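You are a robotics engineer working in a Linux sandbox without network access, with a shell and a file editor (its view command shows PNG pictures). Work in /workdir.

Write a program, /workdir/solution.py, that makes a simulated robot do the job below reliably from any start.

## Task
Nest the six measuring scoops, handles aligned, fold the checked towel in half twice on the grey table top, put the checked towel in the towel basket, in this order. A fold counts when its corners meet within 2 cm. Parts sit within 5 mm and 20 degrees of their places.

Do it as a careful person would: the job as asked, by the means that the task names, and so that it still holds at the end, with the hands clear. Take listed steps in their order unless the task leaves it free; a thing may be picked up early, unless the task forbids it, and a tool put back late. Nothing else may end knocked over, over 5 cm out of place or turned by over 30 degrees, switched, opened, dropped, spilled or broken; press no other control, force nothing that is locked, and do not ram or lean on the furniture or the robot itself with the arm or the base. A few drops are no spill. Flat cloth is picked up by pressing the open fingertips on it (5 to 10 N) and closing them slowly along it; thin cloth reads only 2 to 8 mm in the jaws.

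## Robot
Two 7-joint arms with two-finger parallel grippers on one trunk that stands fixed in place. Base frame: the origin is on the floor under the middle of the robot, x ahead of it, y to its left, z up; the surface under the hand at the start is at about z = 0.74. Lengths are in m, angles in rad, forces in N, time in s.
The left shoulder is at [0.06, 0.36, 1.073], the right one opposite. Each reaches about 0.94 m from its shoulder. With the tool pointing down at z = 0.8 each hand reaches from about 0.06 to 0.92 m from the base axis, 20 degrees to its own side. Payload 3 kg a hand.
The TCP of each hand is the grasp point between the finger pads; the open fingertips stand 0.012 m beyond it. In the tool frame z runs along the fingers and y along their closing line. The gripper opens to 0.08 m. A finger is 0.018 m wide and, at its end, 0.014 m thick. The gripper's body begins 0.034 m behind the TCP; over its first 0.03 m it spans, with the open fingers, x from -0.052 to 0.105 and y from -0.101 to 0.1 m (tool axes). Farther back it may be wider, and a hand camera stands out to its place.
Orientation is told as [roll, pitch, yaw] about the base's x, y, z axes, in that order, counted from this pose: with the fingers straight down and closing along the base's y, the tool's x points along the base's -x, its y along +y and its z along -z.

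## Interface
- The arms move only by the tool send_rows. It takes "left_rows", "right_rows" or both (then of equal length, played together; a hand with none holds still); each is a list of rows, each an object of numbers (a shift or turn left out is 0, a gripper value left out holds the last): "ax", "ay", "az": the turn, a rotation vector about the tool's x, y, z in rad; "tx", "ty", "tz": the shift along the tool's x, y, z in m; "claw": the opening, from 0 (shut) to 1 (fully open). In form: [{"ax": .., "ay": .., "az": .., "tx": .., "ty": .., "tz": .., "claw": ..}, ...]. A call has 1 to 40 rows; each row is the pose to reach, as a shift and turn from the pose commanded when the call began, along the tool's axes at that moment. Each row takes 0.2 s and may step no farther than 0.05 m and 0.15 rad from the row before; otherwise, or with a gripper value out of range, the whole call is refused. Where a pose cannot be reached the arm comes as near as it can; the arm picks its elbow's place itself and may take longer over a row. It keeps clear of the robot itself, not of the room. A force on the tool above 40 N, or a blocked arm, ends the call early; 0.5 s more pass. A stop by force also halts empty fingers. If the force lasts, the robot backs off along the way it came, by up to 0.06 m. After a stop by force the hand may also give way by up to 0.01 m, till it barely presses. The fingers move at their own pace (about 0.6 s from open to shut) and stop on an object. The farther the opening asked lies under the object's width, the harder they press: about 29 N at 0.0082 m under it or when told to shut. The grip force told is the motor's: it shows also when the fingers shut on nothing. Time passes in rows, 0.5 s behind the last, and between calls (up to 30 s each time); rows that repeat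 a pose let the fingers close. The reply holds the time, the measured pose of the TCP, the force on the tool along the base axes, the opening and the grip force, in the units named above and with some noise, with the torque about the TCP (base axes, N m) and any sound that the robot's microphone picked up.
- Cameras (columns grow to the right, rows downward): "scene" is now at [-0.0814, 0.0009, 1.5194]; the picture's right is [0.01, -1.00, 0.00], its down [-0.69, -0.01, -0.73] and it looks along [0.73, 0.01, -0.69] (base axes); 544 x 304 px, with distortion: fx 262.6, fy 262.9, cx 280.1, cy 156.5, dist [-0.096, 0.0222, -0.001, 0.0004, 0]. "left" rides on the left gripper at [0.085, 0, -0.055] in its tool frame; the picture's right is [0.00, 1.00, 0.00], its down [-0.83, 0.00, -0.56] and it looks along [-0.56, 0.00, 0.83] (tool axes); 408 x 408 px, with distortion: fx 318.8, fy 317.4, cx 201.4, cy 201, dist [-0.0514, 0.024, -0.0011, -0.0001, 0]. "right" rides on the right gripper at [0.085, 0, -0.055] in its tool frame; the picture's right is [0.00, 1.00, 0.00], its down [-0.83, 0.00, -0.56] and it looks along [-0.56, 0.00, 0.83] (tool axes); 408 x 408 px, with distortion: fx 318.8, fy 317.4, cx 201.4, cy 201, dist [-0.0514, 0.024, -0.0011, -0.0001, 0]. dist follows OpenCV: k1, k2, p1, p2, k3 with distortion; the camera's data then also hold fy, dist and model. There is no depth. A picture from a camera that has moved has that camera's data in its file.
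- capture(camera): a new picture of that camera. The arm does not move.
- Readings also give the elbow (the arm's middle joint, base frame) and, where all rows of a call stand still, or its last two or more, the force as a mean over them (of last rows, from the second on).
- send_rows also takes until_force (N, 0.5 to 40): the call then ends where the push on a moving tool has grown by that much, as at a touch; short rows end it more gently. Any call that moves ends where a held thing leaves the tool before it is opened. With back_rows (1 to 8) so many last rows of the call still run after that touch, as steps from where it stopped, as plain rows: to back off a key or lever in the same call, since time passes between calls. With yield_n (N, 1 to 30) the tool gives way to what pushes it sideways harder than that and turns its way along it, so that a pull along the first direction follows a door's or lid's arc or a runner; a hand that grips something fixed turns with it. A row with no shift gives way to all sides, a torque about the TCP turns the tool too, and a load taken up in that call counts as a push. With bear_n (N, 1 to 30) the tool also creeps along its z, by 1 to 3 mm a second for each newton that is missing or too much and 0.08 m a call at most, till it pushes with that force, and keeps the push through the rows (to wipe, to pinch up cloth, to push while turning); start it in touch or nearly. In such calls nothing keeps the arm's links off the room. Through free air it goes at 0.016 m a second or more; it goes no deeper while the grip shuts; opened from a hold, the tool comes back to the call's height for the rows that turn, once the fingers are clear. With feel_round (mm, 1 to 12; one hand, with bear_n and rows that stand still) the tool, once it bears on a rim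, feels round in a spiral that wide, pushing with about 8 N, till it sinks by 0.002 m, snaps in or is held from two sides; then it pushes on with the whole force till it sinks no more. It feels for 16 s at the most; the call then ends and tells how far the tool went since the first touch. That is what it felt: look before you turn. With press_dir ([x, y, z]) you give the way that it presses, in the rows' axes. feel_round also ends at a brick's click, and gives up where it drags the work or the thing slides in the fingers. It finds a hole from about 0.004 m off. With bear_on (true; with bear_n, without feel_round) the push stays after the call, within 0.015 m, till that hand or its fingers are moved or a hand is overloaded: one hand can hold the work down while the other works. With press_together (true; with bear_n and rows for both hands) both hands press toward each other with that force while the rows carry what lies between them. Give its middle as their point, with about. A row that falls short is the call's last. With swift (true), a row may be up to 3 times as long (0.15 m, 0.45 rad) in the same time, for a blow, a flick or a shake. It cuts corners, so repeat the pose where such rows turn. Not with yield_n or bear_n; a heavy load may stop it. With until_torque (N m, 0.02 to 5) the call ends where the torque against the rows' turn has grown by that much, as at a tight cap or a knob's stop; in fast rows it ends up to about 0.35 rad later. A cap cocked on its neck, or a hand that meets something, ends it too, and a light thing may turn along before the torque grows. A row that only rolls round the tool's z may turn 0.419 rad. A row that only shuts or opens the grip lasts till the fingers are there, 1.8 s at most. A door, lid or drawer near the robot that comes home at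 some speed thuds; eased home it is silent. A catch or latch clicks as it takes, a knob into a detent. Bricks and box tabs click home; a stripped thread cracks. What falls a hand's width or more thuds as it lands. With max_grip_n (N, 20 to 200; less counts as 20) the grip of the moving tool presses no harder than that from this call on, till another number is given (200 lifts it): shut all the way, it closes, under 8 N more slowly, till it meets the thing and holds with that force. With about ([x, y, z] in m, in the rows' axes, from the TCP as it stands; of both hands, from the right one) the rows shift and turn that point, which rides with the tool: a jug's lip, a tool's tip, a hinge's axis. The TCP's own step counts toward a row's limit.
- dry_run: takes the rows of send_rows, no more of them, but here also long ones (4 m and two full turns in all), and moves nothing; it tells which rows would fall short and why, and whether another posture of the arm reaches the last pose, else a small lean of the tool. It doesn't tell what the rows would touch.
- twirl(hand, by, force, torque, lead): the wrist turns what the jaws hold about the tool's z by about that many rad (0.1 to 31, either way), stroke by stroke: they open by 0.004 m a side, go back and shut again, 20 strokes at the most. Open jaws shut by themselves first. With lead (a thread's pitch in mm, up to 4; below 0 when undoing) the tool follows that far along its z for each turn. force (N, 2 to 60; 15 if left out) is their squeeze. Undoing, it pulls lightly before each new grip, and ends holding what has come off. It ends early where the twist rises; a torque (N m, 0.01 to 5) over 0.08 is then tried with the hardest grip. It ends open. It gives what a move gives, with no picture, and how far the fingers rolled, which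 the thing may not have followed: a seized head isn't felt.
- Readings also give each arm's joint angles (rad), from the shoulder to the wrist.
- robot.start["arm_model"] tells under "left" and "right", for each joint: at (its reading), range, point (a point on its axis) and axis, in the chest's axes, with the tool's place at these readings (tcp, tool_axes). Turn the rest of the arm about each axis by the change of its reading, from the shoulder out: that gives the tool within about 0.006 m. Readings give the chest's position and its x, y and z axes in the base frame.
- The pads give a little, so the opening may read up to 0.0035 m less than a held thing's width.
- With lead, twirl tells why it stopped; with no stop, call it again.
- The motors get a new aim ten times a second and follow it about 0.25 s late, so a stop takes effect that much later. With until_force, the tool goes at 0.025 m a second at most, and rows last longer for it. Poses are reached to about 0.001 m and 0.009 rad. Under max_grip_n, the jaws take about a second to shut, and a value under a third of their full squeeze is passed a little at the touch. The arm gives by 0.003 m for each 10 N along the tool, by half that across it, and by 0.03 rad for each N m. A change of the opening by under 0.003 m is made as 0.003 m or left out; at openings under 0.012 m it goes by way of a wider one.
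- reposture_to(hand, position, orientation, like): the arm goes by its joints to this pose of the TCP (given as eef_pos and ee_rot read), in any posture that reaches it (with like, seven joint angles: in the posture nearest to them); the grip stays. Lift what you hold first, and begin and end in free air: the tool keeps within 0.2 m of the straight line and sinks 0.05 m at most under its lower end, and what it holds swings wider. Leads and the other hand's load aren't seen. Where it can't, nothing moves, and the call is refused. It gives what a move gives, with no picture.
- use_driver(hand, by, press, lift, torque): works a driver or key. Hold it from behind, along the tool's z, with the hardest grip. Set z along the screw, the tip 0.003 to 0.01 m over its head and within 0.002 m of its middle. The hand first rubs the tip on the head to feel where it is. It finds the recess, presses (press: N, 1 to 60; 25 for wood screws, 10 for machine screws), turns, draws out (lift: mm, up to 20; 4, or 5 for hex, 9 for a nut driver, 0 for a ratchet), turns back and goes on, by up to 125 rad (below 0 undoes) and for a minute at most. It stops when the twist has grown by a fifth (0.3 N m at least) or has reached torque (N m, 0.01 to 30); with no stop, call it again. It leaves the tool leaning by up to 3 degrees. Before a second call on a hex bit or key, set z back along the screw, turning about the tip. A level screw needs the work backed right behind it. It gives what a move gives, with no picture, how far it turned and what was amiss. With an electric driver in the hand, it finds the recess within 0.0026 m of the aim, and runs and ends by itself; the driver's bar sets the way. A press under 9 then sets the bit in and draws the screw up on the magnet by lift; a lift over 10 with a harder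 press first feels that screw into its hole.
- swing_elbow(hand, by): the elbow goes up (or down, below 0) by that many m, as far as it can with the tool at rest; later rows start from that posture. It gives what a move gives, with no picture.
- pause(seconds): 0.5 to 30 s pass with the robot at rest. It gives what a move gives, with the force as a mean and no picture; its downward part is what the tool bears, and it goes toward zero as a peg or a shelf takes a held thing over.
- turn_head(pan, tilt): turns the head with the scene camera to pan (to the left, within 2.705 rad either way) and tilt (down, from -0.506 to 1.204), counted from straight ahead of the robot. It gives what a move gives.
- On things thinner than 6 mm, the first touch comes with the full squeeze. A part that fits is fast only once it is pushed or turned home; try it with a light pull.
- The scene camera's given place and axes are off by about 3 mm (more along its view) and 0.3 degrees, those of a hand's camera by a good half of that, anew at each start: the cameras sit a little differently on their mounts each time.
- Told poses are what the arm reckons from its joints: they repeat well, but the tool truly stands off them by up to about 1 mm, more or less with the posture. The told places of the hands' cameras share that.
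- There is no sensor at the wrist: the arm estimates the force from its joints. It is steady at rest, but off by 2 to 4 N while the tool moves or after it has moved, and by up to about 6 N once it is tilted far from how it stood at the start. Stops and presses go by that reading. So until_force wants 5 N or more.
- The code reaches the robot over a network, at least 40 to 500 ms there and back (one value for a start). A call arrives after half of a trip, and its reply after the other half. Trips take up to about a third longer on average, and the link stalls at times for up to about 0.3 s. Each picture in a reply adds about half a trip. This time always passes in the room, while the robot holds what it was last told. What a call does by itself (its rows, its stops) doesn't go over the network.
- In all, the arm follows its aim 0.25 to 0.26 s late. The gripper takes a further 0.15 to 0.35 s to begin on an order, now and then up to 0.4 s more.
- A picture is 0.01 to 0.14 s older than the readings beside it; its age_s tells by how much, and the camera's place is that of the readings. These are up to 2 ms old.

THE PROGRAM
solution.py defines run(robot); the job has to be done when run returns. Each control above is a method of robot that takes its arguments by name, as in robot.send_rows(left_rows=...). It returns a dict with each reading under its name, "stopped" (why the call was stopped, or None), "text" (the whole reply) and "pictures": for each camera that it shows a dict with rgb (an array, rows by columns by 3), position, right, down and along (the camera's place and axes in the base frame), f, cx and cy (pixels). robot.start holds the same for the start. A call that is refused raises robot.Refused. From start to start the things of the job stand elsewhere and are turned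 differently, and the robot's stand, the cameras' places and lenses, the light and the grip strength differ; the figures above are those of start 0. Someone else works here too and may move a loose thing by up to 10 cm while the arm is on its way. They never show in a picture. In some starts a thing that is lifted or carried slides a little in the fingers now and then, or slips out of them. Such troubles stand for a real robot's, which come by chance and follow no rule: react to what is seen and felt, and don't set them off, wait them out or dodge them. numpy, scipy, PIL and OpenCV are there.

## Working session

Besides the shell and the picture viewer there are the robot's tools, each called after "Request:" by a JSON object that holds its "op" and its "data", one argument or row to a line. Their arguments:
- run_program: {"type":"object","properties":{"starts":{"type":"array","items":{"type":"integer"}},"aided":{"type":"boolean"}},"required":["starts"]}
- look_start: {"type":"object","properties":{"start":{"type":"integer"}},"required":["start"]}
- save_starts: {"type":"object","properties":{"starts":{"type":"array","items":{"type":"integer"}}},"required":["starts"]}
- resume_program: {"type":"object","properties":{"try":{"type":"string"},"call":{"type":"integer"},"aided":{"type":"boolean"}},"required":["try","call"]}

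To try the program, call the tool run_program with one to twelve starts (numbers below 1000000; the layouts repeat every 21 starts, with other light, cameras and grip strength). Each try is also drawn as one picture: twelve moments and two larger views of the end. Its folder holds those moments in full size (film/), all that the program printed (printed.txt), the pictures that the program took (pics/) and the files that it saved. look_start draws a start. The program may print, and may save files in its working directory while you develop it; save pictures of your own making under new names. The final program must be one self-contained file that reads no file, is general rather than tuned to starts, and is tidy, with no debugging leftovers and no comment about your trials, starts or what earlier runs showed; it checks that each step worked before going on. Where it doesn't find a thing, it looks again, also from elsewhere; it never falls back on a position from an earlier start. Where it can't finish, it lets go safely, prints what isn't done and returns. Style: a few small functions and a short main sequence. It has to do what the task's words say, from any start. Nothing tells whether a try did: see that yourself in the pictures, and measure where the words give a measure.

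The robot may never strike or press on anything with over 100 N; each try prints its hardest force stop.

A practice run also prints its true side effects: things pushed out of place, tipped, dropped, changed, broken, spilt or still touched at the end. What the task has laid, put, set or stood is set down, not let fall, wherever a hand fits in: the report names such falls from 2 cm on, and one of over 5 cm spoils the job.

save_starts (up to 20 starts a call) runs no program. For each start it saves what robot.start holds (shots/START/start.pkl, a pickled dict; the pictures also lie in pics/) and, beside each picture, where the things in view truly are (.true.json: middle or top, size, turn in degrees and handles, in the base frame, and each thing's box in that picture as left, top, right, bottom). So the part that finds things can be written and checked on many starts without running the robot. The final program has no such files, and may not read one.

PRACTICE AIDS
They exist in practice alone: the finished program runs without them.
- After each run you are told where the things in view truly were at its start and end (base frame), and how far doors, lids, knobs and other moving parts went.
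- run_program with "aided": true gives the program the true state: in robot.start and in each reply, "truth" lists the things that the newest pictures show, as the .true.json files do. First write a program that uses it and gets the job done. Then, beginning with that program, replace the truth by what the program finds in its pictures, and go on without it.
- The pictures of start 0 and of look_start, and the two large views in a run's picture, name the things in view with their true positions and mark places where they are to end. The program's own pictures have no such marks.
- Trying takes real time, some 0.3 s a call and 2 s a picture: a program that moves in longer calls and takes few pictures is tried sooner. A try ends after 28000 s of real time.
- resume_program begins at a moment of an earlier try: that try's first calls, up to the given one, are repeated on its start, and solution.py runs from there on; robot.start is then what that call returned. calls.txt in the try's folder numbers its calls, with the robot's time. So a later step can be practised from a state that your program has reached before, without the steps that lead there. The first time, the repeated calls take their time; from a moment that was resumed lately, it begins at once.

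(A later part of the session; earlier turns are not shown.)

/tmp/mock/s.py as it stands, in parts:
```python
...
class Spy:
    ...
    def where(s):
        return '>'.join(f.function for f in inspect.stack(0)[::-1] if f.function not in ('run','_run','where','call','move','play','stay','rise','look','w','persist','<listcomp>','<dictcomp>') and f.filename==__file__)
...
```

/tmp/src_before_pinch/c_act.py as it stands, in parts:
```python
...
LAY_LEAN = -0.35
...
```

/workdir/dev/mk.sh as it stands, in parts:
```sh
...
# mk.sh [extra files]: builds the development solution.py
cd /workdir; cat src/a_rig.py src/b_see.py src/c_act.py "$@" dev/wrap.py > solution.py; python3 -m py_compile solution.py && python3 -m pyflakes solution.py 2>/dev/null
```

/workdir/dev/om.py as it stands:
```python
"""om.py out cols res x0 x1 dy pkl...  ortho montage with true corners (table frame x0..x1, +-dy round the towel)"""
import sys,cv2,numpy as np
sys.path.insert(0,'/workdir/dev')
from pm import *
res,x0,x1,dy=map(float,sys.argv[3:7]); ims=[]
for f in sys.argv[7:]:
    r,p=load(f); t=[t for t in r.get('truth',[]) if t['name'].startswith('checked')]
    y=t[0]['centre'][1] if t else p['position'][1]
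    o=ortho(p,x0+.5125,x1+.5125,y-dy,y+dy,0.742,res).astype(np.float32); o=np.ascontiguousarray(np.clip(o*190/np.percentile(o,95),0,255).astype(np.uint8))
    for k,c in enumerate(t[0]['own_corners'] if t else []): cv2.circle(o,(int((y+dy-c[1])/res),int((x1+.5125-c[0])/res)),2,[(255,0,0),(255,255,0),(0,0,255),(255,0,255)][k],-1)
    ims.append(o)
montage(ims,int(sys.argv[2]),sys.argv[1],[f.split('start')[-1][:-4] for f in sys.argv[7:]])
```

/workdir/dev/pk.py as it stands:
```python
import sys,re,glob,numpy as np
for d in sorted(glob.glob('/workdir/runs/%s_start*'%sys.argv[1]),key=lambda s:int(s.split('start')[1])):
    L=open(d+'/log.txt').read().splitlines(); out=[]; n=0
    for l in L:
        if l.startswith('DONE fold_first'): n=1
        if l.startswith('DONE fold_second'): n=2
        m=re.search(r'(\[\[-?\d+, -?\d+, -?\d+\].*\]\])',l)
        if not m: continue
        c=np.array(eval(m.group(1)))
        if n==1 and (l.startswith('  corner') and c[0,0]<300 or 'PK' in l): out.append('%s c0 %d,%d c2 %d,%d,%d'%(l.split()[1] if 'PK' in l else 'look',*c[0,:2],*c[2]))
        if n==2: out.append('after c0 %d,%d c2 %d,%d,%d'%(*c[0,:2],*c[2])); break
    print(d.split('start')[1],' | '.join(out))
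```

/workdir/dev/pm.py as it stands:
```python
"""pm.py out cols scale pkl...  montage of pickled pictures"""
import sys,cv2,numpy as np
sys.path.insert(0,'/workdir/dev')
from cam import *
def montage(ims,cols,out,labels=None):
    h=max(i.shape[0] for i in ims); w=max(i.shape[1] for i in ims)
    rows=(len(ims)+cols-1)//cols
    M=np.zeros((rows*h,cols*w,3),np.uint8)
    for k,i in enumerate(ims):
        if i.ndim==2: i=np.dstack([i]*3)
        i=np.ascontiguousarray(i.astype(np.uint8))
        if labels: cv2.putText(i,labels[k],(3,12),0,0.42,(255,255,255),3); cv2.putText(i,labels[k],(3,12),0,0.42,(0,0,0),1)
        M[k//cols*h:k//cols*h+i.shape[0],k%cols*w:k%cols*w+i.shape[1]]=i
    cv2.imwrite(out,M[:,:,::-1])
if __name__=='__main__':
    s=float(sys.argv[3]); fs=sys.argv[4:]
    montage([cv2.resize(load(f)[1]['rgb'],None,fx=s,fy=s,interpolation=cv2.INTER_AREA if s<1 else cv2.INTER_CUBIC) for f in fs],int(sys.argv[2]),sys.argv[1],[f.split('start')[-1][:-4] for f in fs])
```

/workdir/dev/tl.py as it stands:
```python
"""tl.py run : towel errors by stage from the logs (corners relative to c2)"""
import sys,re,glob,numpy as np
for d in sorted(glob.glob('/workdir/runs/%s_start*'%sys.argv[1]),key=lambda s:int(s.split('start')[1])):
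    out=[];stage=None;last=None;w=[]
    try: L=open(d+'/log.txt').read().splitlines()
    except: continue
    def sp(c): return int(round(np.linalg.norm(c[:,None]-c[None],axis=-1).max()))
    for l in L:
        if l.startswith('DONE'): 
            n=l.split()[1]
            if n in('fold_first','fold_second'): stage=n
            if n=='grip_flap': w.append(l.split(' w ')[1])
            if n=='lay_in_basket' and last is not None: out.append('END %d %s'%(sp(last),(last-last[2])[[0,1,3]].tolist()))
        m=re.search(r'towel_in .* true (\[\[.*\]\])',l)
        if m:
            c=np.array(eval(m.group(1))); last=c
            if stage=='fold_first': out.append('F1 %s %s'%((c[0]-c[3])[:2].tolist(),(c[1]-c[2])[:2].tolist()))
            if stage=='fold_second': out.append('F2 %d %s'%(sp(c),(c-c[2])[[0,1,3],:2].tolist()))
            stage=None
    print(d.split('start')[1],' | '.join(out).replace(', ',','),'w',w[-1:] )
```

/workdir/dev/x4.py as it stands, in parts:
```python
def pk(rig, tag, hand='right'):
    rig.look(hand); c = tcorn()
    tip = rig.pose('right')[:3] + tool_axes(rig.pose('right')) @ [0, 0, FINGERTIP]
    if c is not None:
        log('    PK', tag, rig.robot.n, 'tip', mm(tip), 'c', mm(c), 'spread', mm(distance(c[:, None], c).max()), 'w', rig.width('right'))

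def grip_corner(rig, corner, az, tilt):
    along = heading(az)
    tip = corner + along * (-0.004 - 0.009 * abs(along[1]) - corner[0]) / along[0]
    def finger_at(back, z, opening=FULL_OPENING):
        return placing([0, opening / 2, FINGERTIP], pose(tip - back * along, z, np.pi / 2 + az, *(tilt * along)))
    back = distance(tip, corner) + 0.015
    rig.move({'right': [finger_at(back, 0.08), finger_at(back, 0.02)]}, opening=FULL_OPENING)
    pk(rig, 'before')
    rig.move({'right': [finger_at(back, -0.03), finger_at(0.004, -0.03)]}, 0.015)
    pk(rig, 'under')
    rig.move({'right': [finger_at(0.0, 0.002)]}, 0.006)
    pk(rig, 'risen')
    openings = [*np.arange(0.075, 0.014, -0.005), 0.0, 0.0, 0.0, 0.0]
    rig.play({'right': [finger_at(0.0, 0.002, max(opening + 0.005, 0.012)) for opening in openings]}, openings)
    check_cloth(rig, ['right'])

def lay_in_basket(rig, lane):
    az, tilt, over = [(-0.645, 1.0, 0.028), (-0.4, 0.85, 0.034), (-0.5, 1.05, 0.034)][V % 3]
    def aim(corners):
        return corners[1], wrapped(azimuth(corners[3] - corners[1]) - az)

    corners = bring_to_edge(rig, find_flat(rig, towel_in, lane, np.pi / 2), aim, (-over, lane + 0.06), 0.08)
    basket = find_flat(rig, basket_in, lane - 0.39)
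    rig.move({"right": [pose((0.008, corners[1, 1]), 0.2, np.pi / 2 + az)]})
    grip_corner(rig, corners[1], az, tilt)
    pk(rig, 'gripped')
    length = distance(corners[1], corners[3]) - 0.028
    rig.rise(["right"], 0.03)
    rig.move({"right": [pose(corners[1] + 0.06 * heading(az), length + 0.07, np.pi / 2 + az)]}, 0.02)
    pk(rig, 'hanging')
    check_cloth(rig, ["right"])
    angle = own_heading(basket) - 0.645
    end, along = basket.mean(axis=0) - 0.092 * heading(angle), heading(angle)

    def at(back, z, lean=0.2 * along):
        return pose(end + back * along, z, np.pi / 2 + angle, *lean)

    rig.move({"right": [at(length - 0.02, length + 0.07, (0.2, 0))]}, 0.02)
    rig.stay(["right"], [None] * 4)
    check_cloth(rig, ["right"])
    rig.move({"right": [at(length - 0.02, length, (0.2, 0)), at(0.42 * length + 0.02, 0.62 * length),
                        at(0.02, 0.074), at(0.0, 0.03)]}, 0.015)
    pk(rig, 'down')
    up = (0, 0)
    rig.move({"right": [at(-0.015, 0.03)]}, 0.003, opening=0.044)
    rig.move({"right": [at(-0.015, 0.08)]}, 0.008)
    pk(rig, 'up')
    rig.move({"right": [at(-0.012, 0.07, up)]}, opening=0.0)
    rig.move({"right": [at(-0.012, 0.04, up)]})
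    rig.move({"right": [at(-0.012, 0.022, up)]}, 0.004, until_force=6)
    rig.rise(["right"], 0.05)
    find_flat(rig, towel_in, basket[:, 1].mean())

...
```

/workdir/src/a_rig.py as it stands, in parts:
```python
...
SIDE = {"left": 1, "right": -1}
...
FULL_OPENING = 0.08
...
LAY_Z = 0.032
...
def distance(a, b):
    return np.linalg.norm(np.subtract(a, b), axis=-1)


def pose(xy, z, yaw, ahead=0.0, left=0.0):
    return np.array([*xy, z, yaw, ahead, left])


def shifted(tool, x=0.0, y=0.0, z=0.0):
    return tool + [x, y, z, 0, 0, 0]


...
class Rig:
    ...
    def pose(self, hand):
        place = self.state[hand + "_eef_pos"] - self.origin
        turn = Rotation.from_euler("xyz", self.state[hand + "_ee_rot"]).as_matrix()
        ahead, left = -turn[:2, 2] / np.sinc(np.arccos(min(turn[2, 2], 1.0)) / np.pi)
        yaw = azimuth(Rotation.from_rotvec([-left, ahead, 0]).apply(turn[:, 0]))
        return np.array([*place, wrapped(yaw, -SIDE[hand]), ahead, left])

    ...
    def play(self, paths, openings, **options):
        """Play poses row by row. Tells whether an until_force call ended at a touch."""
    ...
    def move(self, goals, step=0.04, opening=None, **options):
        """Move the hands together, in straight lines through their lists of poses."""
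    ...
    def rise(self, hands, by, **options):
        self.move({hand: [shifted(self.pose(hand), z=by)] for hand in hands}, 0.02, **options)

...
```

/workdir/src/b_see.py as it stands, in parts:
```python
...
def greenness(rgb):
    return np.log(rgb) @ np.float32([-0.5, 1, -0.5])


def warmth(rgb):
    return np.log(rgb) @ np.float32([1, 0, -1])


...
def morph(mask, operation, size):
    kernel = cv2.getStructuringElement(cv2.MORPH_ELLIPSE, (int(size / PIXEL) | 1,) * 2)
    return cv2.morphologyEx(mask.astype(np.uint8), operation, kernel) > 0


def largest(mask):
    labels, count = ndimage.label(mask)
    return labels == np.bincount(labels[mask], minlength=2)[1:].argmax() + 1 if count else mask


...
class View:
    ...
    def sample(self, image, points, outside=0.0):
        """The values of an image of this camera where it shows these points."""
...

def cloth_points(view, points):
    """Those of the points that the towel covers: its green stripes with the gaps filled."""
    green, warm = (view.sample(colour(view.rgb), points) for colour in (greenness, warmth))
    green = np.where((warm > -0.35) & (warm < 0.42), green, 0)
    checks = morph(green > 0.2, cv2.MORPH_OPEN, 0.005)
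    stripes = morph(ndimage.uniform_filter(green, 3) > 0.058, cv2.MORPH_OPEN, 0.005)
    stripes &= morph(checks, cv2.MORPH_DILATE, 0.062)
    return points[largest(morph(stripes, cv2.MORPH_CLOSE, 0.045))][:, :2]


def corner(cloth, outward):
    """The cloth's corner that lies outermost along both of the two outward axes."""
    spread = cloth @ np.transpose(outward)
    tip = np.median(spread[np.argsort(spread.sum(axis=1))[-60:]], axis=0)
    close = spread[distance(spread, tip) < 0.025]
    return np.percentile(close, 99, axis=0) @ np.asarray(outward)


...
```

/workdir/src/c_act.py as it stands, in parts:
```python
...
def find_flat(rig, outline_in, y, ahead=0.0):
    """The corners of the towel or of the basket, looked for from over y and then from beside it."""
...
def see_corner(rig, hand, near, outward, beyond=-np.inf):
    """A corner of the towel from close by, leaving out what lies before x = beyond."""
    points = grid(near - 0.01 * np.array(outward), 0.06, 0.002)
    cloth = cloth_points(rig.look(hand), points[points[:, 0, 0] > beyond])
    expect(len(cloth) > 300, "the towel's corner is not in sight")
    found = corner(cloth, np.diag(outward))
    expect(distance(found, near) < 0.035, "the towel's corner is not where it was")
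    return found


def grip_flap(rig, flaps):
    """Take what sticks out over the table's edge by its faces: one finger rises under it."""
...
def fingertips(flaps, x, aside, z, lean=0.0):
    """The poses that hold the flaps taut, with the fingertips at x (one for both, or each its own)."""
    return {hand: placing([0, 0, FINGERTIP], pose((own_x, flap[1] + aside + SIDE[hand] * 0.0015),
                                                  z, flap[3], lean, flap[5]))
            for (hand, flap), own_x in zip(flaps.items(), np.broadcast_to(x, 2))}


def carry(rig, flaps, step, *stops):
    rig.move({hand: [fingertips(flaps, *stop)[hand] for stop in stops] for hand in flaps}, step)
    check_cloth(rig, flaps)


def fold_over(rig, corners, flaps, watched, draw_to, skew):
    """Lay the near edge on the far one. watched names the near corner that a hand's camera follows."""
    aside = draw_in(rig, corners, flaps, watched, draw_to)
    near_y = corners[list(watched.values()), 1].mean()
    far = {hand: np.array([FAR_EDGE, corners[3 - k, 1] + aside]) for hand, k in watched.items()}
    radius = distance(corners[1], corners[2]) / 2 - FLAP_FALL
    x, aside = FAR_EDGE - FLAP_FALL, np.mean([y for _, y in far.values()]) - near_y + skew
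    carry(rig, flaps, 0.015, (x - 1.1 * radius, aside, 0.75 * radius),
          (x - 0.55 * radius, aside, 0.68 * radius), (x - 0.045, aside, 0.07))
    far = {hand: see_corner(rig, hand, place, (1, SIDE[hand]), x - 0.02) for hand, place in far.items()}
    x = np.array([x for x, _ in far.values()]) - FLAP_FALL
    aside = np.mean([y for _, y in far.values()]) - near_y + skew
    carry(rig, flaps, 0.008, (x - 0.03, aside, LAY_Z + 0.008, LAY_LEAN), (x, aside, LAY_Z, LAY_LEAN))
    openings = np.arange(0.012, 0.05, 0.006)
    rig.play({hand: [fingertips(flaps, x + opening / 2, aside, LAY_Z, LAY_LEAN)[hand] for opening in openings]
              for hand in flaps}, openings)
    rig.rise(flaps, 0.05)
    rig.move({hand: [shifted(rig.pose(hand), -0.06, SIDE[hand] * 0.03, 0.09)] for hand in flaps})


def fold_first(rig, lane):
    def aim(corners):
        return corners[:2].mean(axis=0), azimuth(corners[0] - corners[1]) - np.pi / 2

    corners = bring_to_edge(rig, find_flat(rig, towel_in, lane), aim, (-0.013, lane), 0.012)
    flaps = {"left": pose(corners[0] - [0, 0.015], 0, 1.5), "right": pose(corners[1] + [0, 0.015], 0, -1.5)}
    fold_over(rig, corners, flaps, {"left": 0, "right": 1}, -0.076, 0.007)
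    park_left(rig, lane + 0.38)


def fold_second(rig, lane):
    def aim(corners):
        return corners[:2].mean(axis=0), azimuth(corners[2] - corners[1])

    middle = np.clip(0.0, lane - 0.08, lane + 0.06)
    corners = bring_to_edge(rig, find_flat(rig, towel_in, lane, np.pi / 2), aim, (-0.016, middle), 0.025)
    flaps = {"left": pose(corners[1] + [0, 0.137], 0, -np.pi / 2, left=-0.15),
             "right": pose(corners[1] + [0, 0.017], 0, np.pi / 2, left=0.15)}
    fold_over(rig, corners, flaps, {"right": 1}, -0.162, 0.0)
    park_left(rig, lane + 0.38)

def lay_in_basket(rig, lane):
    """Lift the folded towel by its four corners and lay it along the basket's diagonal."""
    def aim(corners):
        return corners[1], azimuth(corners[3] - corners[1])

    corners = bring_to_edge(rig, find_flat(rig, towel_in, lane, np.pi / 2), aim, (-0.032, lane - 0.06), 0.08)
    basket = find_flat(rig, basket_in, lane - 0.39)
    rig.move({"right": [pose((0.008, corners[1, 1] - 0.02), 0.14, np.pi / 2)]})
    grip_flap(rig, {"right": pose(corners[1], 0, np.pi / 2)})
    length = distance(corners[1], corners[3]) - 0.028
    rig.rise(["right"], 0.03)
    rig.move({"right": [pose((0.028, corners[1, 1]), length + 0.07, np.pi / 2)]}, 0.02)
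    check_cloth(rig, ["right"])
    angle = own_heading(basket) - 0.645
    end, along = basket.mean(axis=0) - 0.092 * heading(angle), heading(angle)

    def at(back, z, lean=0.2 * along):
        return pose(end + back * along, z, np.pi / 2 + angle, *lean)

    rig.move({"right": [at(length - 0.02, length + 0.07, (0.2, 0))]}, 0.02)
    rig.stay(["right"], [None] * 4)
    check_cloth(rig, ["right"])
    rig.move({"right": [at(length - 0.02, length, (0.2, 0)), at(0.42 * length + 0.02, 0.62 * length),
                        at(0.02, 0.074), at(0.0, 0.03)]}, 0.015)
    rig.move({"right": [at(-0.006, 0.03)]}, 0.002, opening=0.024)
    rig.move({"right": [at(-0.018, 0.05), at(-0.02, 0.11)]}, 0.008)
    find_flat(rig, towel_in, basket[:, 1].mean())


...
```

```bash
cd /workdir; python3 - <<'EOF'
p='src/b_see.py'; s=open(p).read()
a=s.index('def cloth_points'); b=s.index('def corner(')
s=s[:a]+'''def cloth_points(view, points):
    """Those of the points that the towel covers: its green stripes with the gaps filled."""
    green, warm, light = (view.sample(image, points)
                          for image in (greenness(view.rgb), warmth(view.rgb), view.rgb[..., 1]))
    green = np.where((warm > -0.35) & (warm < 0.42), green, 0)
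    checks = morph(green > 0.2, cv2.MORPH_OPEN, 0.005)
    green *= np.minimum(1, light / (0.65 * ndimage.maximum_filter(light, 65) + 1))
    stripes = morph(ndimage.uniform_filter(green, 3) > 0.058, cv2.MORPH_OPEN, 0.005)
    stripes = ndimage.binary_propagation(checks, mask=stripes & morph(checks, cv2.MORPH_DILATE, 0.062))
    return points[largest(morph(stripes, cv2.MORPH_CLOSE, 0.045))][:, :2]


'''+s[b:]
open(p,'w').write(s)
p='dev/x4.py'; s=open(p).read()
s=s.replace("[(-0.645, 1.0, 0.028), (-0.4, 0.85, 0.034), (-0.5, 1.05, 0.034)][V % 3]","(-0.45, 0.9, 0.037)")
s=s.replace("    pk(rig, 'under')\n","").replace("    pk(rig, 'risen')\n","").replace("    pk(rig, 'hanging')\n","").replace("    pk(rig, 'up')\n","")
a=s.index("    rig.move({\"right\": [at(-0.012, 0.07, up)]}"); b=s.index("    find_flat(rig, towel_in, basket")
s=s[:a]+s[b:]
s+='''
def fold_over(rig, corners, flaps, watched, draw_to, skew):
    second = len(watched) == 1
    v = V % 3 if second else -1
    fall = 0.028 if second else 0.036
    skew = -0.004 if second else 0.007
    far_x = [0.212, 0.205, 0.24, 0.193][v]
    radius = distance(corners[1], corners[2]) / 2 - 0.032
    x = far_x - fall
    rig.move({hand: [pose((0.008, flap[1]), 0.13, flap[3], 0.0, flap[5])] for hand, flap in flaps.items()}, opening=FULL_OPENING)
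    off = np.mean([see_corner(rig, hand, corners[k], (-1, SIDE[hand])) - corners[k] for hand, k in watched.items()], axis=0)
    grip_flap(rig, {hand: shifted(flap, y=off[1]) for hand, flap in flaps.items()})
    rig.rise(flaps, 0.025)
    aside = off[1]
    carry(rig, flaps, 0.02, (draw_to, aside, 0.058) if v <= 0 else (far_x - 0.35, aside, 0.11))
    if second: pk(rig, 'drawn')
    near_y = corners[list(watched.values()), 1].mean()
    far = {hand: np.array([far_x, corners[3 - k, 1] + aside]) for hand, k in watched.items()}
    aside = np.mean([y for _, y in far.values()]) - near_y + skew
    if v <= 0:
        x0 = 0.165
        stops = [(x0 - 1.1 * radius, aside, 0.75 * radius), (x0 - 0.55 * radius, aside, 0.68 * radius), (x - 0.045, aside, 0.07)]
    else:
        stops = [(x - 1.45 * radius, aside, 0.85 * radius), (x - 1.05 * radius, aside, 0.93 * radius), (x - 0.55 * radius, aside, 0.76 * radius), (x - 0.05, aside, 0.085)]
    if second:
        carry(rig, flaps, 0.015, *stops[:-2]); pk(rig, 'apex')
        carry(rig, flaps, 0.015, *stops[-2:])
    else:
        carry(rig, flaps, 0.015, *stops)
    far = {hand: see_corner(rig, hand, place, (1, SIDE[hand]), x - 0.03) for hand, place in far.items()}
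    x = np.array([x for x, _ in far.values()]) - fall
    aside = np.mean([y for _, y in far.values()]) - near_y + skew
    if second:
        carry(rig, flaps, 0.008, (x - 0.045, aside, 0.08)); pk(rig, 'aside')
        carry(rig, flaps, 0.008, (x - 0.018, aside, 0.052, LAY_LEAN), (x, aside, LAY_Z, LAY_LEAN)); pk(rig, 'laid')
    else:
        carry(rig, flaps, 0.008, (x - 0.03, aside, LAY_Z + 0.008, LAY_LEAN), (x, aside, LAY_Z, LAY_LEAN))
    openings = np.arange(0.012, 0.05, 0.006)
    rig.play({hand: [fingertips(flaps, x + opening / 2, aside, LAY_Z, LAY_LEAN)[hand] for opening in openings]
              for hand in flaps}, openings)
    rig.rise(flaps, 0.05)
    rig.move({hand: [shifted(rig.pose(hand), -0.06, SIDE[hand] * 0.03, 0.09)] for hand in flaps})
'''
open(p,'w').write(s)
EOF
sed -i 's/expect(distance(found, near) < 0.035/expect(distance(found, near) < 0.05/' src/c_act.py
dev/mk.sh dev/xc.py dev/x4.py; python3 dev/mock.py
```

```text
ok 79 calls 224.90000000000006 s
```

Request:
{"op": "run_program", "data": {
  "starts": [0,1,2,4,6,7,10,11,12,16,17,20],
  "aided": true
}}

```text
start 0: the program ran to its end; ended at 233 s after 111 calls; force stops 0; side effects: none; picture: runs/035_start0/film.png
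truly, at the start (base frame, m): orange measuring scoop middle [0.735, 0.281, 0.769], turned 90.0 degrees; yellow measuring scoop middle [0.835, 0.276, 0.769], turned 90.0 degrees; purple measuring scoop middle [0.785, 0.358, 0.769], turned -90.0 degrees; red measuring scoop middle [0.677, 0.362, 0.769], turned -90.0 degrees; blue measuring scoop middle [0.589, 0.373, 0.768], turned -90.0 degrees; checked towel middle [0.725, -0.074, 0.741], its own corners [[0.55, 0.135, 0.741], [0.577, -0.287, 0.741], [0.893, -0.277, 0.741], [0.866, 0.145, 0.742]], 100% lying open; grey table top top [0.78, -0.06, 0.74], turned -90.0 degrees; towel basket top [0.723, -0.44, 0.744], turned -90.0 degrees; teal measuring scoop middle [0.625, 0.285, 0.769], turned 90.0 degrees; door lever middle [0.389, 0.622, 1.021], turned to -0.0 degrees (shut 0.0, open 40.0); draining tray middle [0.723, 0.315, 0.747], turned -90.0 degrees
truly, at the end (base frame, m): orange measuring scoop middle [0.735, 0.281, 0.769], turned 90.0 degrees; checked towel middle [0.72, -0.428, 0.749], its own corners [[0.615, -0.357, 0.747], [0.617, -0.36, 0.748], [0.617, -0.361, 0.75], [0.622, -0.362, 0.745]], 26% lying open; towel basket top [0.723, -0.44, 0.744], turned -90.0 degrees; teal measuring scoop middle [0.625, 0.285, 0.769], turned 90.0 degrees; draining tray middle [0.723, 0.315, 0.747], turned -90.0 degrees; towel basket middle [0.723, -0.44, 0.76], turned -90.0 degrees
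truly, parts that move: door lever turns from 0 (shut) to 40 (open) degrees: -0 at the start, -0 to -0 on the way, -0 at the end

start 1: the program ran to its end; ended at 262 s after 105 calls; force stops 0; side effects: none; picture: runs/035_start1/film.png
truly, at the start (base frame, m): orange measuring scoop middle [0.735, 0.231, 0.769], turned 90.0 degrees; yellow measuring scoop middle [0.835, 0.226, 0.769], turned 90.0 degrees; purple measuring scoop middle [0.785, 0.308, 0.769], turned -90.0 degrees; red measuring scoop middle [0.677, 0.312, 0.769], turned -90.0 degrees; blue measuring scoop middle [0.589, 0.323, 0.768], turned -90.0 degrees; checked towel middle [0.723, -0.104, 0.741], its own corners [[0.556, 0.112, 0.741], [0.567, -0.311, 0.741], [0.883, -0.314, 0.741], [0.872, 0.11, 0.742]], 100% lying open; grey table top top [0.78, -0.11, 0.74], turned -90.0 degrees; towel basket top [0.723, -0.49, 0.744], turned -90.0 degrees; teal measuring scoop middle [0.625, 0.235, 0.769], turned 90.0 degrees; door lever middle [0.389, 0.572, 1.021], turned to -0.0 degrees (shut 0.0, open 40.0); draining tray middle [0.723, 0.265, 0.747], turned -90.0 degrees
truly, at the end (base frame, m): orange measuring scoop middle [0.735, 0.231, 0.769], turned 90.0 degrees; checked towel middle [0.715, -0.477, 0.749], its own corners [[0.61, -0.413, 0.747], [0.61, -0.417, 0.748], [0.609, -0.414, 0.75], [0.61, -0.421, 0.745]], 26% lying open; towel basket top [0.723, -0.49, 0.744], turned -90.0 degrees; teal measuring scoop middle [0.625, 0.235, 0.769], turned 90.0 degrees; draining tray middle [0.723, 0.265, 0.747], turned -90.0 degrees; towel basket middle [0.723, -0.49, 0.76], turned -90.0 degrees
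truly, parts that move: door lever turns from 0 (shut) to 40 (open) degrees: -0 at the start, -0 to -0 on the way, -0 at the end

start 2: the program ran to its end; ended at 155 s after 69 calls; force stops 0; side effects: checked towel is still touched; picture: runs/035_start2/film.png
truly, at the start (base frame, m): orange measuring scoop middle [0.735, 0.231, 0.769], turned 90.0 degrees; yellow measuring scoop middle [0.835, 0.226, 0.769], turned 90.0 degrees; purple measuring scoop middle [0.785, 0.308, 0.769], turned -90.0 degrees; red measuring scoop middle [0.677, 0.312, 0.769], turned -90.0 degrees; blue measuring scoop middle [0.589, 0.323, 0.768], turned -90.0 degrees; checked towel middle [0.782, -0.121, 0.741], its own corners [[0.616, 0.095, 0.741], [0.626, -0.328, 0.741], [0.942, -0.331, 0.741], [0.932, 0.092, 0.742]], 100% lying open; grey table top top [0.78, -0.11, 0.74], turned -90.0 degrees; towel basket top [0.723, -0.49, 0.744], turned -90.0 degrees; teal measuring scoop middle [0.625, 0.235, 0.769], turned 90.0 degrees; draining tray middle [0.723, 0.265, 0.747], turned -90.0 degrees; door lever middle [0.389, 0.572, 1.021], turned to -0.0 degrees (shut 0.0, open 40.0)
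truly, at the end (base frame, m): orange measuring scoop middle [0.735, 0.231, 0.769], turned 90.0 degrees; checked towel middle [0.648, -0.057, 0.75], its own corners [[0.758, -0.128, 0.742], [0.725, -0.134, 0.795], [0.727, -0.129, 0.803], [0.75, -0.123, 0.741]], 27% lying open; grey table top top [0.78, -0.11, 0.74], turned -90.0 degrees; teal measuring scoop middle [0.625, 0.235, 0.769], turned 90.0 degrees; draining tray middle [0.723, 0.265, 0.747], turned -90.0 degrees
truly, parts that move: door lever turns from 0 (shut) to 40 (open) degrees: -0 at the start, -0 to -0 on the way, -0 at the end
not done: the left hand cannot reach its place

start 4: the program ran to its end; ended at 241 s after 112 calls; force stops 0; side effects: none; picture: runs/035_start4/film.png
truly, at the start (base frame, m): orange measuring scoop middle [0.735, 0.231, 0.769], turned 90.0 degrees; yellow measuring scoop middle [0.835, 0.226, 0.769], turned 90.0 degrees; purple measuring scoop middle [0.785, 0.308, 0.769], turned -90.0 degrees; red measuring scoop middle [0.677, 0.312, 0.769], turned -90.0 degrees; blue measuring scoop middle [0.589, 0.323, 0.768], turned -90.0 degrees; checked towel middle [0.704, -0.132, 0.741], its own corners [[0.529, 0.077, 0.741], [0.556, -0.345, 0.741], [0.872, -0.335, 0.741], [0.845, 0.087, 0.742]], 100% lying open; grey table top top [0.78, -0.11, 0.74], turned -90.0 degrees; towel basket top [0.723, -0.49, 0.744], turned -90.0 degrees; door lever middle [0.389, 0.572, 1.021], turned to -0.0 degrees (shut 0.0, open 40.0); teal measuring scoop middle [0.625, 0.235, 0.769], turned 90.0 degrees; draining tray middle [0.723, 0.265, 0.747], turned -90.0 degrees
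truly, at the end (base frame, m): orange measuring scoop middle [0.735, 0.231, 0.769], turned 90.0 degrees; yellow measuring scoop middle [0.835, 0.226, 0.769], turned 90.0 degrees; checked towel middle [0.55, -0.097, 0.734], its own corners [[0.496, -0.067, 0.655], [0.493, -0.061, 0.662], [0.489, -0.057, 0.659], [0.505, -0.066, 0.658]], 21% lying open; grey table top top [0.78, -0.11, 0.74], turned -90.0 degrees; teal measuring scoop middle [0.625, 0.235, 0.769], turned 90.0 degrees; draining tray middle [0.723, 0.265, 0.747], turned -90.0 degrees
truly, parts that move: door lever turns from 0 (shut) to 40 (open) degrees: -0 at the start, -0 to -0 on the way, -0 at the end
not done: the towel will not lie at the table's edge

start 6: the program ran to its end; ended at 258 s after 105 calls; force stops 0; side effects: none; picture: runs/035_start6/film.png
truly, at the start (base frame, m): orange measuring scoop middle [0.735, 0.331, 0.769], turned 90.0 degrees; yellow measuring scoop middle [0.835, 0.326, 0.769], turned 90.0 degrees; purple measuring scoop middle [0.785, 0.408, 0.769], turned -90.0 degrees; red measuring scoop middle [0.677, 0.412, 0.769], turned -90.0 degrees; blue measuring scoop middle [0.589, 0.423, 0.768], turned -90.0 degrees; checked towel middle [0.699, -0.012, 0.741], its own corners [[0.515, 0.189, 0.741], [0.561, -0.232, 0.741], [0.876, -0.207, 0.741], [0.83, 0.213, 0.742]], 100% lying open; grey table top top [0.78, -0.01, 0.74], turned -90.0 degrees; towel basket top [0.723, -0.39, 0.744], turned -90.0 degrees; door lever middle [0.389, 0.672, 1.021], turned to -0.0 degrees (shut 0.0, open 40.0); teal measuring scoop middle [0.625, 0.335, 0.769], turned 90.0 degrees; draining tray middle [0.723, 0.365, 0.747], turned -90.0 degrees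; door middle [0.1, 0.672, 0.999], turned to 0.0 degrees (shut 0.0, open 100.0)
truly, at the end (base frame, m): orange measuring scoop middle [0.735, 0.331, 0.769], turned 90.0 degrees; checked towel middle [0.722, -0.381, 0.748], its own corners [[0.612, -0.321, 0.746], [0.623, -0.314, 0.749], [0.617, -0.314, 0.75], [0.619, -0.312, 0.746]], 28% lying open; towel basket top [0.723, -0.39, 0.744], turned -90.0 degrees; teal measuring scoop middle [0.625, 0.335, 0.769], turned 90.0 degrees; draining tray middle [0.723, 0.365, 0.747], turned -90.0 degrees; towel basket middle [0.723, -0.39, 0.76], turned -90.0 degrees
truly, parts that move: door lever turns from 0 (shut) to 40 (open) degrees: -0 at the start, -0 to -0 on the way, -0 at the end; door turns from 0 (shut) to 100 (open) degrees: 0 at the start, 0 to 0 on the way, 0 at the end

start 7: the program ran to its end; ended at 236 s after 107 calls; force stops 0; side effects: none; picture: runs/035_start7/film.png
truly, at the start (base frame, m): orange measuring scoop middle [0.735, 0.381, 0.769], turned 90.0 degrees; yellow measuring scoop middle [0.835, 0.377, 0.769], turned 90.0 degrees; purple measuring scoop middle [0.785, 0.458, 0.769], turned -90.0 degrees; red measuring scoop middle [0.677, 0.462, 0.769], turned -90.0 degrees; blue measuring scoop middle [0.589, 0.473, 0.768], turned -90.0 degrees; checked towel middle [0.706, 0.058, 0.741], its own corners [[0.524, 0.261, 0.741], [0.566, -0.16, 0.741], [0.881, -0.139, 0.741], [0.839, 0.282, 0.742]], 100% lying open; grey table top top [0.78, 0.04, 0.74], turned -90.0 degrees; towel basket top [0.723, -0.34, 0.744], turned -90.0 degrees; teal measuring scoop middle [0.625, 0.386, 0.769], turned 90.0 degrees; towel basket middle [0.723, -0.34, 0.76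], turned -90.0 degrees; door lever middle [0.389, 0.722, 1.021], turned to -0.0 degrees (shut 0.0, open 40.0); draining tray middle [0.723, 0.415, 0.747], turned -90.0 degrees
truly, at the end (base frame, m): orange measuring scoop middle [0.735, 0.381, 0.769], turned 90.0 degrees; checked towel middle [0.719, -0.326, 0.749], its own corners [[0.612, -0.258, 0.746], [0.619, -0.259, 0.748], [0.616, -0.258, 0.75], [0.62, -0.261, 0.745]], 25% lying open; towel basket top [0.723, -0.34, 0.744], turned -90.0 degrees; teal measuring scoop middle [0.625, 0.386, 0.769], turned 90.0 degrees; draining tray middle [0.723, 0.415, 0.747], turned -90.0 degrees; towel basket middle [0.723, -0.34, 0.76], turned -90.0 degrees
truly, parts that move: door lever turns from 0 (shut) to 40 (open) degrees: -0 at the start, -0 to -0 on the way, -0 at the end

start 10: the program ran to its end; ended at 257 s after 113 calls; force stops 0; side effects: none; picture: runs/035_start10/film.png
truly, at the start (base frame, m): orange measuring scoop middle [0.735, 0.231, 0.769], turned 90.0 degrees; yellow measuring scoop middle [0.835, 0.227, 0.769], turned 90.0 degrees; purple measuring scoop middle [0.785, 0.308, 0.769], turned -90.0 degrees; red measuring scoop middle [0.677, 0.312, 0.769], turned -90.0 degrees; blue measuring scoop middle [0.589, 0.323, 0.768], turned -90.0 degrees; checked towel middle [0.696, -0.115, 0.741], its own corners [[0.52, 0.094, 0.741], [0.549, -0.329, 0.741], [0.865, -0.317, 0.741], [0.836, 0.105, 0.742]], 100% lying open; grey table top top [0.78, -0.11, 0.74], turned -90.0 degrees; towel basket top [0.723, -0.49, 0.744], turned -90.0 degrees; door lever middle [0.389, 0.572, 1.021], turned to -0.0 degrees (shut 0.0, open 40.0); teal measuring scoop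 middle [0.625, 0.236, 0.769], turned 90.0 degrees; draining tray middle [0.723, 0.265, 0.747], turned -90.0 degrees; towel basket middle [0.723, -0.49, 0.76], turned -90.0 degrees
truly, at the end (base frame, m): orange measuring scoop middle [0.735, 0.231, 0.769], turned 90.0 degrees; checked towel middle [0.718, -0.477, 0.748], its own corners [[0.616, -0.407, 0.747], [0.615, -0.422, 0.748], [0.614, -0.404, 0.749], [0.62, -0.404, 0.746]], 27% lying open; towel basket top [0.723, -0.49, 0.744], turned -90.0 degrees; teal measuring scoop middle [0.625, 0.236, 0.769], turned 90.0 degrees; draining tray middle [0.723, 0.265, 0.747], turned -90.0 degrees; towel basket middle [0.723, -0.49, 0.76], turned -90.0 degrees
truly, parts that move: door lever turns from 0 (shut) to 40 (open) degrees: -0 at the start, -0 to -0 on the way, -0 at the end

start 11: the program ran to its end; ended at 163 s after 75 calls; force stops 0; side effects: none; picture: runs/035_start11/film.png
truly, at the start (base frame, m): orange measuring scoop middle [0.735, 0.231, 0.769], turned 90.0 degrees; yellow measuring scoop middle [0.835, 0.226, 0.769], turned 90.0 degrees; purple measuring scoop middle [0.785, 0.308, 0.769], turned -90.0 degrees; red measuring scoop middle [0.677, 0.312, 0.769], turned -90.0 degrees; blue measuring scoop middle [0.589, 0.323, 0.768], turned -90.0 degrees; checked towel middle [0.709, -0.113, 0.741], its own corners [[0.544, 0.104, 0.741], [0.551, -0.319, 0.741], [0.868, -0.324, 0.741], [0.86, 0.099, 0.742]], 100% lying open; grey table top top [0.78, -0.11, 0.74], turned -90.0 degrees; towel basket top [0.723, -0.49, 0.744], turned -90.0 degrees; teal measuring scoop middle [0.625, 0.235, 0.769], turned 90.0 degrees; door lever middle [0.389, 0.572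, 1.021], turned to -0.0 degrees (shut 0.0, open 40.0); draining tray middle [0.723, 0.265, 0.747], turned -90.0 degrees
truly, at the end (base frame, m): orange measuring scoop middle [0.735, 0.231, 0.769], turned 90.0 degrees; yellow measuring scoop middle [0.835, 0.226, 0.769], turned 90.0 degrees; purple measuring scoop middle [0.785, 0.308, 0.769], turned -90.0 degrees; red measuring scoop middle [0.677, 0.312, 0.769], turned -90.0 degrees; checked towel middle [0.7, -0.051, 0.743], its own corners [[0.915, -0.115, 0.742], [0.501, -0.106, 0.742], [0.49, -0.103, 0.739], [0.907, -0.11, 0.741]], 50% lying open; grey table top top [0.78, -0.11, 0.74], turned -90.0 degrees; teal measuring scoop middle [0.625, 0.235, 0.769], turned 90.0 degrees; draining tray middle [0.723, 0.265, 0.747], turned -90.0 degrees
truly, parts that move: door lever turns from 0 (shut) to 40 (open) degrees: -0 at the start, -0 to -0 on the way, -0 at the end
not done: the towel will not lie at the table's edge

start 12: the program ran to its end; ended at 240 s after 112 calls; force stops 0; side effects: none; picture: runs/035_start12/film.png
truly, at the start (base frame, m): orange measuring scoop middle [0.735, 0.231, 0.769], turned 90.0 degrees; yellow measuring scoop middle [0.835, 0.226, 0.769], turned 90.0 degrees; purple measuring scoop middle [0.785, 0.308, 0.769], turned -90.0 degrees; red measuring scoop middle [0.677, 0.312, 0.769], turned -90.0 degrees; blue measuring scoop middle [0.589, 0.323, 0.768], turned -90.0 degrees; checked towel middle [0.718, -0.133, 0.741], its own corners [[0.541, 0.075, 0.741], [0.572, -0.348, 0.741], [0.888, -0.335, 0.741], [0.857, 0.087, 0.742]], 100% lying open; grey table top top [0.78, -0.11, 0.74], turned -90.0 degrees; towel basket top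 [0.723, -0.49, 0.744], turned -90.0 degrees; door lever middle [0.389, 0.572, 1.021], turned to -0.0 degrees (shut 0.0, open 40.0); teal measuring scoop middle [0.625, 0.235, 0.769], turned 90.0 degrees; draining tray middle [0.723, 0.265, 0.747], turned -90.0 degrees; door middle [0.1, 0.572, 0.999], turned to 0.0 degrees (shut 0.0, open 100.0)
truly, at the end (base frame, m): orange measuring scoop middle [0.735, 0.231, 0.769], turned 90.0 degrees; yellow measuring scoop middle [0.835, 0.226, 0.769], turned 90.0 degrees; checked towel middle [0.568, -0.098, 0.74], its own corners [[0.485, -0.058, 0.681], [0.481, -0.054, 0.691], [0.475, -0.051, 0.696], [0.496, -0.068, 0.684]], 25% lying open; grey table top top [0.78, -0.11, 0.74], turned -90.0 degrees; teal measuring scoop middle [0.625, 0.235, 0.769], turned 90.0 degrees; draining tray middle [0.723, 0.265, 0.747], turned -90.0 degrees
truly, parts that move: door lever turns from 0 (shut) to 40 (open) degrees: -0 at the start, -0 to -0 on the way, -0 at the end; door turns from 0 (shut) to 100 (open) degrees: 0 at the start, 0 to 0 on the way, 0 at the end
not done: the towel will not lie at the table's edge

start 16: the program ran to its end; ended at 238 s after 105 calls; force stops 0; side effects: none; picture: runs/035_start16/film.png
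truly, at the start (base frame, m): orange measuring scoop middle [0.735, 0.281, 0.769], turned 90.0 degrees; yellow measuring scoop middle [0.835, 0.276, 0.769], turned 90.0 degrees; purple measuring scoop middle [0.785, 0.358, 0.769], turned -90.0 degrees; red measuring scoop middle [0.677, 0.362, 0.769], turned -90.0 degrees; blue measuring scoop middle [0.589, 0.373, 0.768], turned -90.0 degrees; checked towel middle [0.732, -0.063, 0.741], its own corners [[0.587, 0.168, 0.741], [0.557, -0.254, 0.741], [0.871, -0.287, 0.741], [0.902, 0.135, 0.742]], 100% lying open; grey table top top [0.78, -0.06, 0.74], turned -90.0 degrees; towel basket top [0.723, -0.44, 0.744], turned -90.0 degrees; door lever middle [0.389, 0.622, 1.021], turned to -0.0 degrees (shut 0.0, open 40.0); teal measuring scoop middle [0.625, 0.285, 0.769], turned 90.0 degrees; draining tray middle [0.723, 0.315, 0.747], turned -90.0 degrees; towel basket middle [0.723, -0.44, 0.76], turned -90.0 degrees
truly, at the end (base frame, m): orange measuring scoop middle [0.735, 0.281, 0.769], turned 90.0 degrees; checked towel middle [0.715, -0.429, 0.749], its own corners [[0.611, -0.364, 0.746], [0.616, -0.362, 0.748], [0.611, -0.359, 0.749], [0.615, -0.359, 0.745]], 28% lying open; towel basket top [0.723, -0.44, 0.744], turned -90.0 degrees; teal measuring scoop middle [0.625, 0.285, 0.769], turned 90.0 degrees; draining tray middle [0.723, 0.315, 0.747], turned -90.0 degrees; towel basket middle [0.723, -0.44, 0.76], turned -90.0 degrees
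truly, parts that move: door lever turns from 0 (shut) to 40 (open) degrees: -0 at the start, -0 to -0 on the way, -0 at the end

start 17: the program ran to its end; ended at 148 s after 71 calls; force stops 0; side effects: checked towel is still touched; picture: runs/035_start17/film.png
truly, at the start (base frame, m): orange measuring scoop middle [0.735, 0.381, 0.769], turned 90.0 degrees; yellow measuring scoop middle [0.835, 0.377, 0.769], turned 90.0 degrees; purple measuring scoop middle [0.785, 0.458, 0.769], turned -90.0 degrees; red measuring scoop middle [0.677, 0.462, 0.769], turned -90.0 degrees; blue measuring scoop middle [0.589, 0.473, 0.768], turned -90.0 degrees; checked towel middle [0.774, 0.058, 0.741], its own corners [[0.601, 0.269, 0.741], [0.624, -0.153, 0.741], [0.94, -0.147, 0.741], [0.917, 0.276, 0.742]], 100% lying open; grey table top top [0.78, 0.04, 0.74], turned -90.0 degrees; towel basket top [0.723, -0.34, 0.744], turned -90.0 degrees; door lever middle [0.389, 0.722, 1.021], turned to -0.0 degrees (shut 0.0, open 40.0); teal measuring scoop middle [0.625, 0.386, 0.769], turned 90.0 degrees; draining tray middle [0.723, 0.415, 0.747], turned -90.0 degrees; door middle [0.1, 0.722, 0.999], turned to 0.0 degrees (shut 0.0, open 100.0)
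truly, at the end (base frame, m): orange measuring scoop middle [0.735, 0.381, 0.769], turned 90.0 degrees; checked towel middle [0.655, -0.009, 0.747], its own corners [[0.758, -0.084, 0.742], [0.755, -0.082, 0.745], [0.751, -0.071, 0.776], [0.751, -0.078, 0.741]], 25% lying open; teal measuring scoop middle [0.625, 0.386, 0.769], turned 90.0 degrees; draining tray middle [0.723, 0.415, 0.747], turned -90.0 degrees
truly, parts that move: door lever turns from 0 (shut) to 40 (open) degrees: -0 at the start, -0 to -0 on the way, -0 at the end; door turns from 0 (shut) to 100 (open) degrees: 0 at the start, 0 to 0 on the way, 0 at the end
not done: the left hand cannot reach its place

start 20: the program ran to its end; ended at 149 s after 71 calls; force stops 0; side effects: checked towel is still touched; picture: runs/035_start20/film.png
truly, at the start (base frame, m): orange measuring scoop middle [0.735, 0.381, 0.769], turned 90.0 degrees; yellow measuring scoop middle [0.835, 0.376, 0.769], turned 90.0 degrees; purple measuring scoop middle [0.785, 0.458, 0.769], turned -90.0 degrees; red measuring scoop middle [0.677, 0.462, 0.769], turned -90.0 degrees; blue measuring scoop middle [0.589, 0.473, 0.768], turned -90.0 degrees; checked towel middle [0.748, 0.018, 0.741], its own corners [[0.574, 0.228, 0.741], [0.599, -0.195, 0.741], [0.916, -0.186, 0.741], [0.89, 0.237, 0.742]], 100% lying open; grey table top top [0.781, 0.04, 0.74], turned -90.0 degrees; towel basket top [0.723, -0.34, 0.744], turned -90.0 degrees; teal measuring scoop middle [0.625, 0.385, 0.769], turned 90.0 degrees; door lever middle [0.389, 0.722, 1.021], turned to -0.0 degrees (shut 0.0, open 40.0); draining tray middle [0.723, 0.415, 0.747], turned -90.0 degrees
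truly, at the end (base frame, m): orange measuring scoop middle [0.735, 0.381, 0.769], turned 90.0 degrees; checked towel middle [0.656, 0.001, 0.746], its own corners [[0.76, -0.068, 0.743], [0.755, -0.072, 0.744], [0.747, -0.07, 0.773], [0.753, -0.075, 0.742]], 27% lying open; teal measuring scoop middle [0.625, 0.385, 0.769], turned 90.0 degrees; draining tray middle [0.723, 0.415, 0.747], turned -90.0 degrees
truly, parts that move: door lever turns from 0 (shut) to 40 (open) degrees: -0 at the start, -0 to -0 on the way, -0 at the end
not done: the left hand cannot reach its place
```

```bash
cd /workdir; python3 dev/tl.py 035 | sed 's/ w .*//'; python3 dev/pk.py 035 | sed 's/ c2 [-0-9]*,\([-0-9]*\),[-0-9]*/ (\1)/g'; for s in 4 12 11; do echo == $s; grep flat runs/035_start$s/log.txt | tail -7 | sed 's/, /,/g; s/  flat//; s/towel_in//; s/t=[0-9]*//; s/top.*//' | awk '{print $1,$2,$5}'; done
```

```text
0 F1 [8,7] [0,10] | F2 13 [[-4,-3],[-3,-2],[-11,6]] | END 9 [[-2,4,-3],[0,1,-2],[5,-1,-5]]
1 F1 [8,3] [-6,6] | F2 16 [[-5,3],[-1,4],[-8,13]] | END 9 [[1,1,-3],[1,-3,-2],[1,-7,-5]]
2 F1 [4,8] [2,13]
4 F1 [0,5] [-6,8] | F2 9 [[2,6],[-4,4],[-4,6]]
6 F1 [-6,10] [-2,14] | F2 14 [[1,13],[-7,2],[-9,6]] | END 13 [[-5,-7,-4],[6,0,-1],[2,2,-4]]
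7 F1 [2,7] [0,12] | F2 11 [[-1,1],[-5,1],[-8,5]] | END 9 [[-4,0,-4],[3,-1,-2],[4,-3,-5]]
10 F1 [-2,4] [-15,6] | F2 18 [[-6,1],[-1,14],[-11,-1]] | END 19 [[2,-3,-2],[1,-18,-1],[6,0,-3]]
11 F1 [6,7] [4,12]
12 F1 [10,4] [-2,7] | F2 15 [[8,3],[2,2],[4,14]]
16 F1 [-2,8] [-4,12] | F2 12 [[-1,9],[-5,3],[-9,6]] | END 6 [[0,-5,-3],[5,-3,-1],[4,0,-4]]
17 F1 [6,7] [2,12]
20 F1 [-6,7] [-8,10]
0 drawn c0 213,-85 (-78) | apex c0 213,-85 (-79) | look c0 213,-85 (-79) | aside c0 213,-85 (-83) | laid c0 214,-85 (-83) | after c0 214,-85 (-82)
1 drawn c0 205,-131 (-118) | apex c0 205,-131 (-125) | look c0 205,-131 (-124) | aside c0 205,-131 (-131) | laid c0 205,-131 (-131) | after c0 205,-131 (-134)
2 drawn c0 243,-131 (-115) | apex c0 245,-129 (-128) | look c0 245,-128 (-127) | aside c0 245,-128 (-127)
4 drawn c0 210,-129 (-112) | apex c0 211,-128 (-121) | look c0 211,-128 (-122) | aside c0 211,-128 (-130) | laid c0 214,-127 (-131) | after c0 216,-126 (-132)
6 drawn c0 215,-75 (-78) | apex c0 215,-75 (-79) | look c0 216,-75 (-80) | aside c0 216,-75 (-85) | laid c0 218,-74 (-84) | after c0 224,-73 (-86)
7 drawn c0 210,-87 (-73) | apex c0 211,-85 (-85) | look c0 212,-85 (-84) | aside c0 212,-85 (-85) | laid c0 212,-85 (-84) | after c0 212,-85 (-86)
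10 drawn c0 211,-119 (-112) | apex c0 211,-119 (-114) | look c0 211,-119 (-115) | aside c0 211,-119 (-119) | laid c0 211,-119 (-120) | after c0 211,-118 (-119)
11 
12 drawn c0 194,-147 (-114) | apex c0 194,-147 (-128) | look c0 194,-147 (-128) | aside c0 196,-147 (-144) | laid c0 205,-144 (-143) | after c0 210,-143 (-146)
16 drawn c0 210,-85 (-74) | apex c0 211,-83 (-87) | look c0 212,-83 (-86) | aside c0 212,-83 (-88) | laid c0 213,-83 (-88) | after c0 215,-82 (-91)
17 drawn c0 245,-84 (-76) | apex c0 245,-84 (-81) | look c0 245,-84 (-82) | aside c0 245,-84 (-83) | laid c0 246,-84 (-83)
20 drawn c0 248,-68 (-74) | apex c0 248,-68 (-73) | look c0 248,-68 (-72) | aside c0 248,-68 (-77) | laid c0 248,-68 (-77)
== 4
21 [[2,-145],[216,-133],[220,26],[5,26]] [[216,-126,3],[210,-128,4],[214,-132,6],[210,-126,1]]
22 [[208,20],[3,-38],[34,-194],[241,-148]] [[4,-48,3],[10,-44,4],[5,-40,6],[10,-47,1]]
23 [[168,15],[-33,-43],[-8,-200],[200,-154]] [[-33,-53,-11],[-28,-49,-6],[-32,-45,-6],[-27,-52,-10]]
24 [[163,18],[-15,-30],[-15,-196],[195,-152]] [[-34,-49,-19],[-30,-45,-13],[-34,-41,-14],[-28,-49,-18]]
25 [[138,23],[-21,-33],[-25,-200],[181,-143]] [[-28,-57,-47],[-32,-53,-37],[-36,-48,-38],[-20,-56,-45]]
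26 [[120,25],[-20,-31],[-6,-199],[170,-139]] [[-21,-59,-63],[-25,-55,-55],[-29,-51,-57],[-12,-59,-61]]
27 [[96,27],[-17,-24],[-8,-194],[150,-136]] [[-16,-67,-85],[-19,-61,-78],[-23,-57,-81],[-7,-66,-82]]
== 12
21 [[-7,-151],[207,-145],[212,16],[-6,15]] [[210,-143,3],[204,-144,4],[202,-146,6],[206,-132,1]]
22 [[213,15],[7,-35],[38,-193],[247,-145]] [[7,-43,3],[13,-40,4],[14,-37,5],[14,-53,1]]
23 [[172,6],[-32,-39],[-10,-199],[202,-155]] [[-34,-48,-9],[-28,-45,-3],[-28,-42,-1],[-26,-58,-10]]
24 [[166,9],[-32,-38],[-14,-198],[197,-153]] [[-35,-48,-17],[-32,-45,-8],[-31,-42,-5],[-28,-58,-16]]
25 [[161,8],[-32,-40],[-20,-199],[192,-153]] [[-34,-48,-26],[-33,-46,-15],[-33,-43,-13],[-27,-59,-25]]
26 [[156,13],[-15,-29],[-22,-197],[189,-149]] [[-34,-47,-32],[-33,-44,-21],[-35,-41,-18],[-26,-57,-30]]
27 [[129,17],[-22,-35],[-29,-203],[175,-141]] [[-27,-58,-59],[-31,-54,-49],[-37,-51,-44],[-16,-68,-56]]
== 11
11 [[39,-316],[193,-316],[191,114],[37,101]] [[192,110,2],[196,-308,3],[192,-320,1],[186,103,1]]
12 [[20,44],[22,-111],[428,-100],[427,52]] [[454,-107,2],[36,-117,3],[25,-115,1],[446,-102,1]]
13 [[-7,52],[-15,-103],[416,-112],[403,43]] [[417,-117,2],[-2,-109,2],[-13,-106,1],[410,-111,1]]
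14 [[-2,58],[-17,-97],[411,-107],[397,47]] [[414,-112,2],[-4,-103,2],[-15,-101,0],[406,-106,1]]
15 [[-1,53],[-19,-101],[408,-112],[391,42]] [[411,-116,2],[-6,-106,2],[-17,-104,0],[403,-111,1]]
16 [[0,54],[-20,-100],[404,-111],[383,43]] [[408,-114,2],[-8,-106,2],[-19,-103,-1],[399,-109,1]]
17 [[1,53],[-23,-100],[399,-112],[376,41]] [[403,-115,2],[-11,-106,2],[-22,-103,-1],[395,-110,1]]
```

```bash
cd /workdir; python3 dev/om.py /tmp/b.png 4 0.0009 -0.05 0.47 0.13 runs/035_start11/v12* runs/035_start11/v13* runs/035_start11/v15* runs/035_start11/v17*; grep 'fold_second>slide' runs/035_start11/arm.txt | cut -d' ' -f1,2,17-26 | sed -n 5,12p
```

```text
(no output)
```

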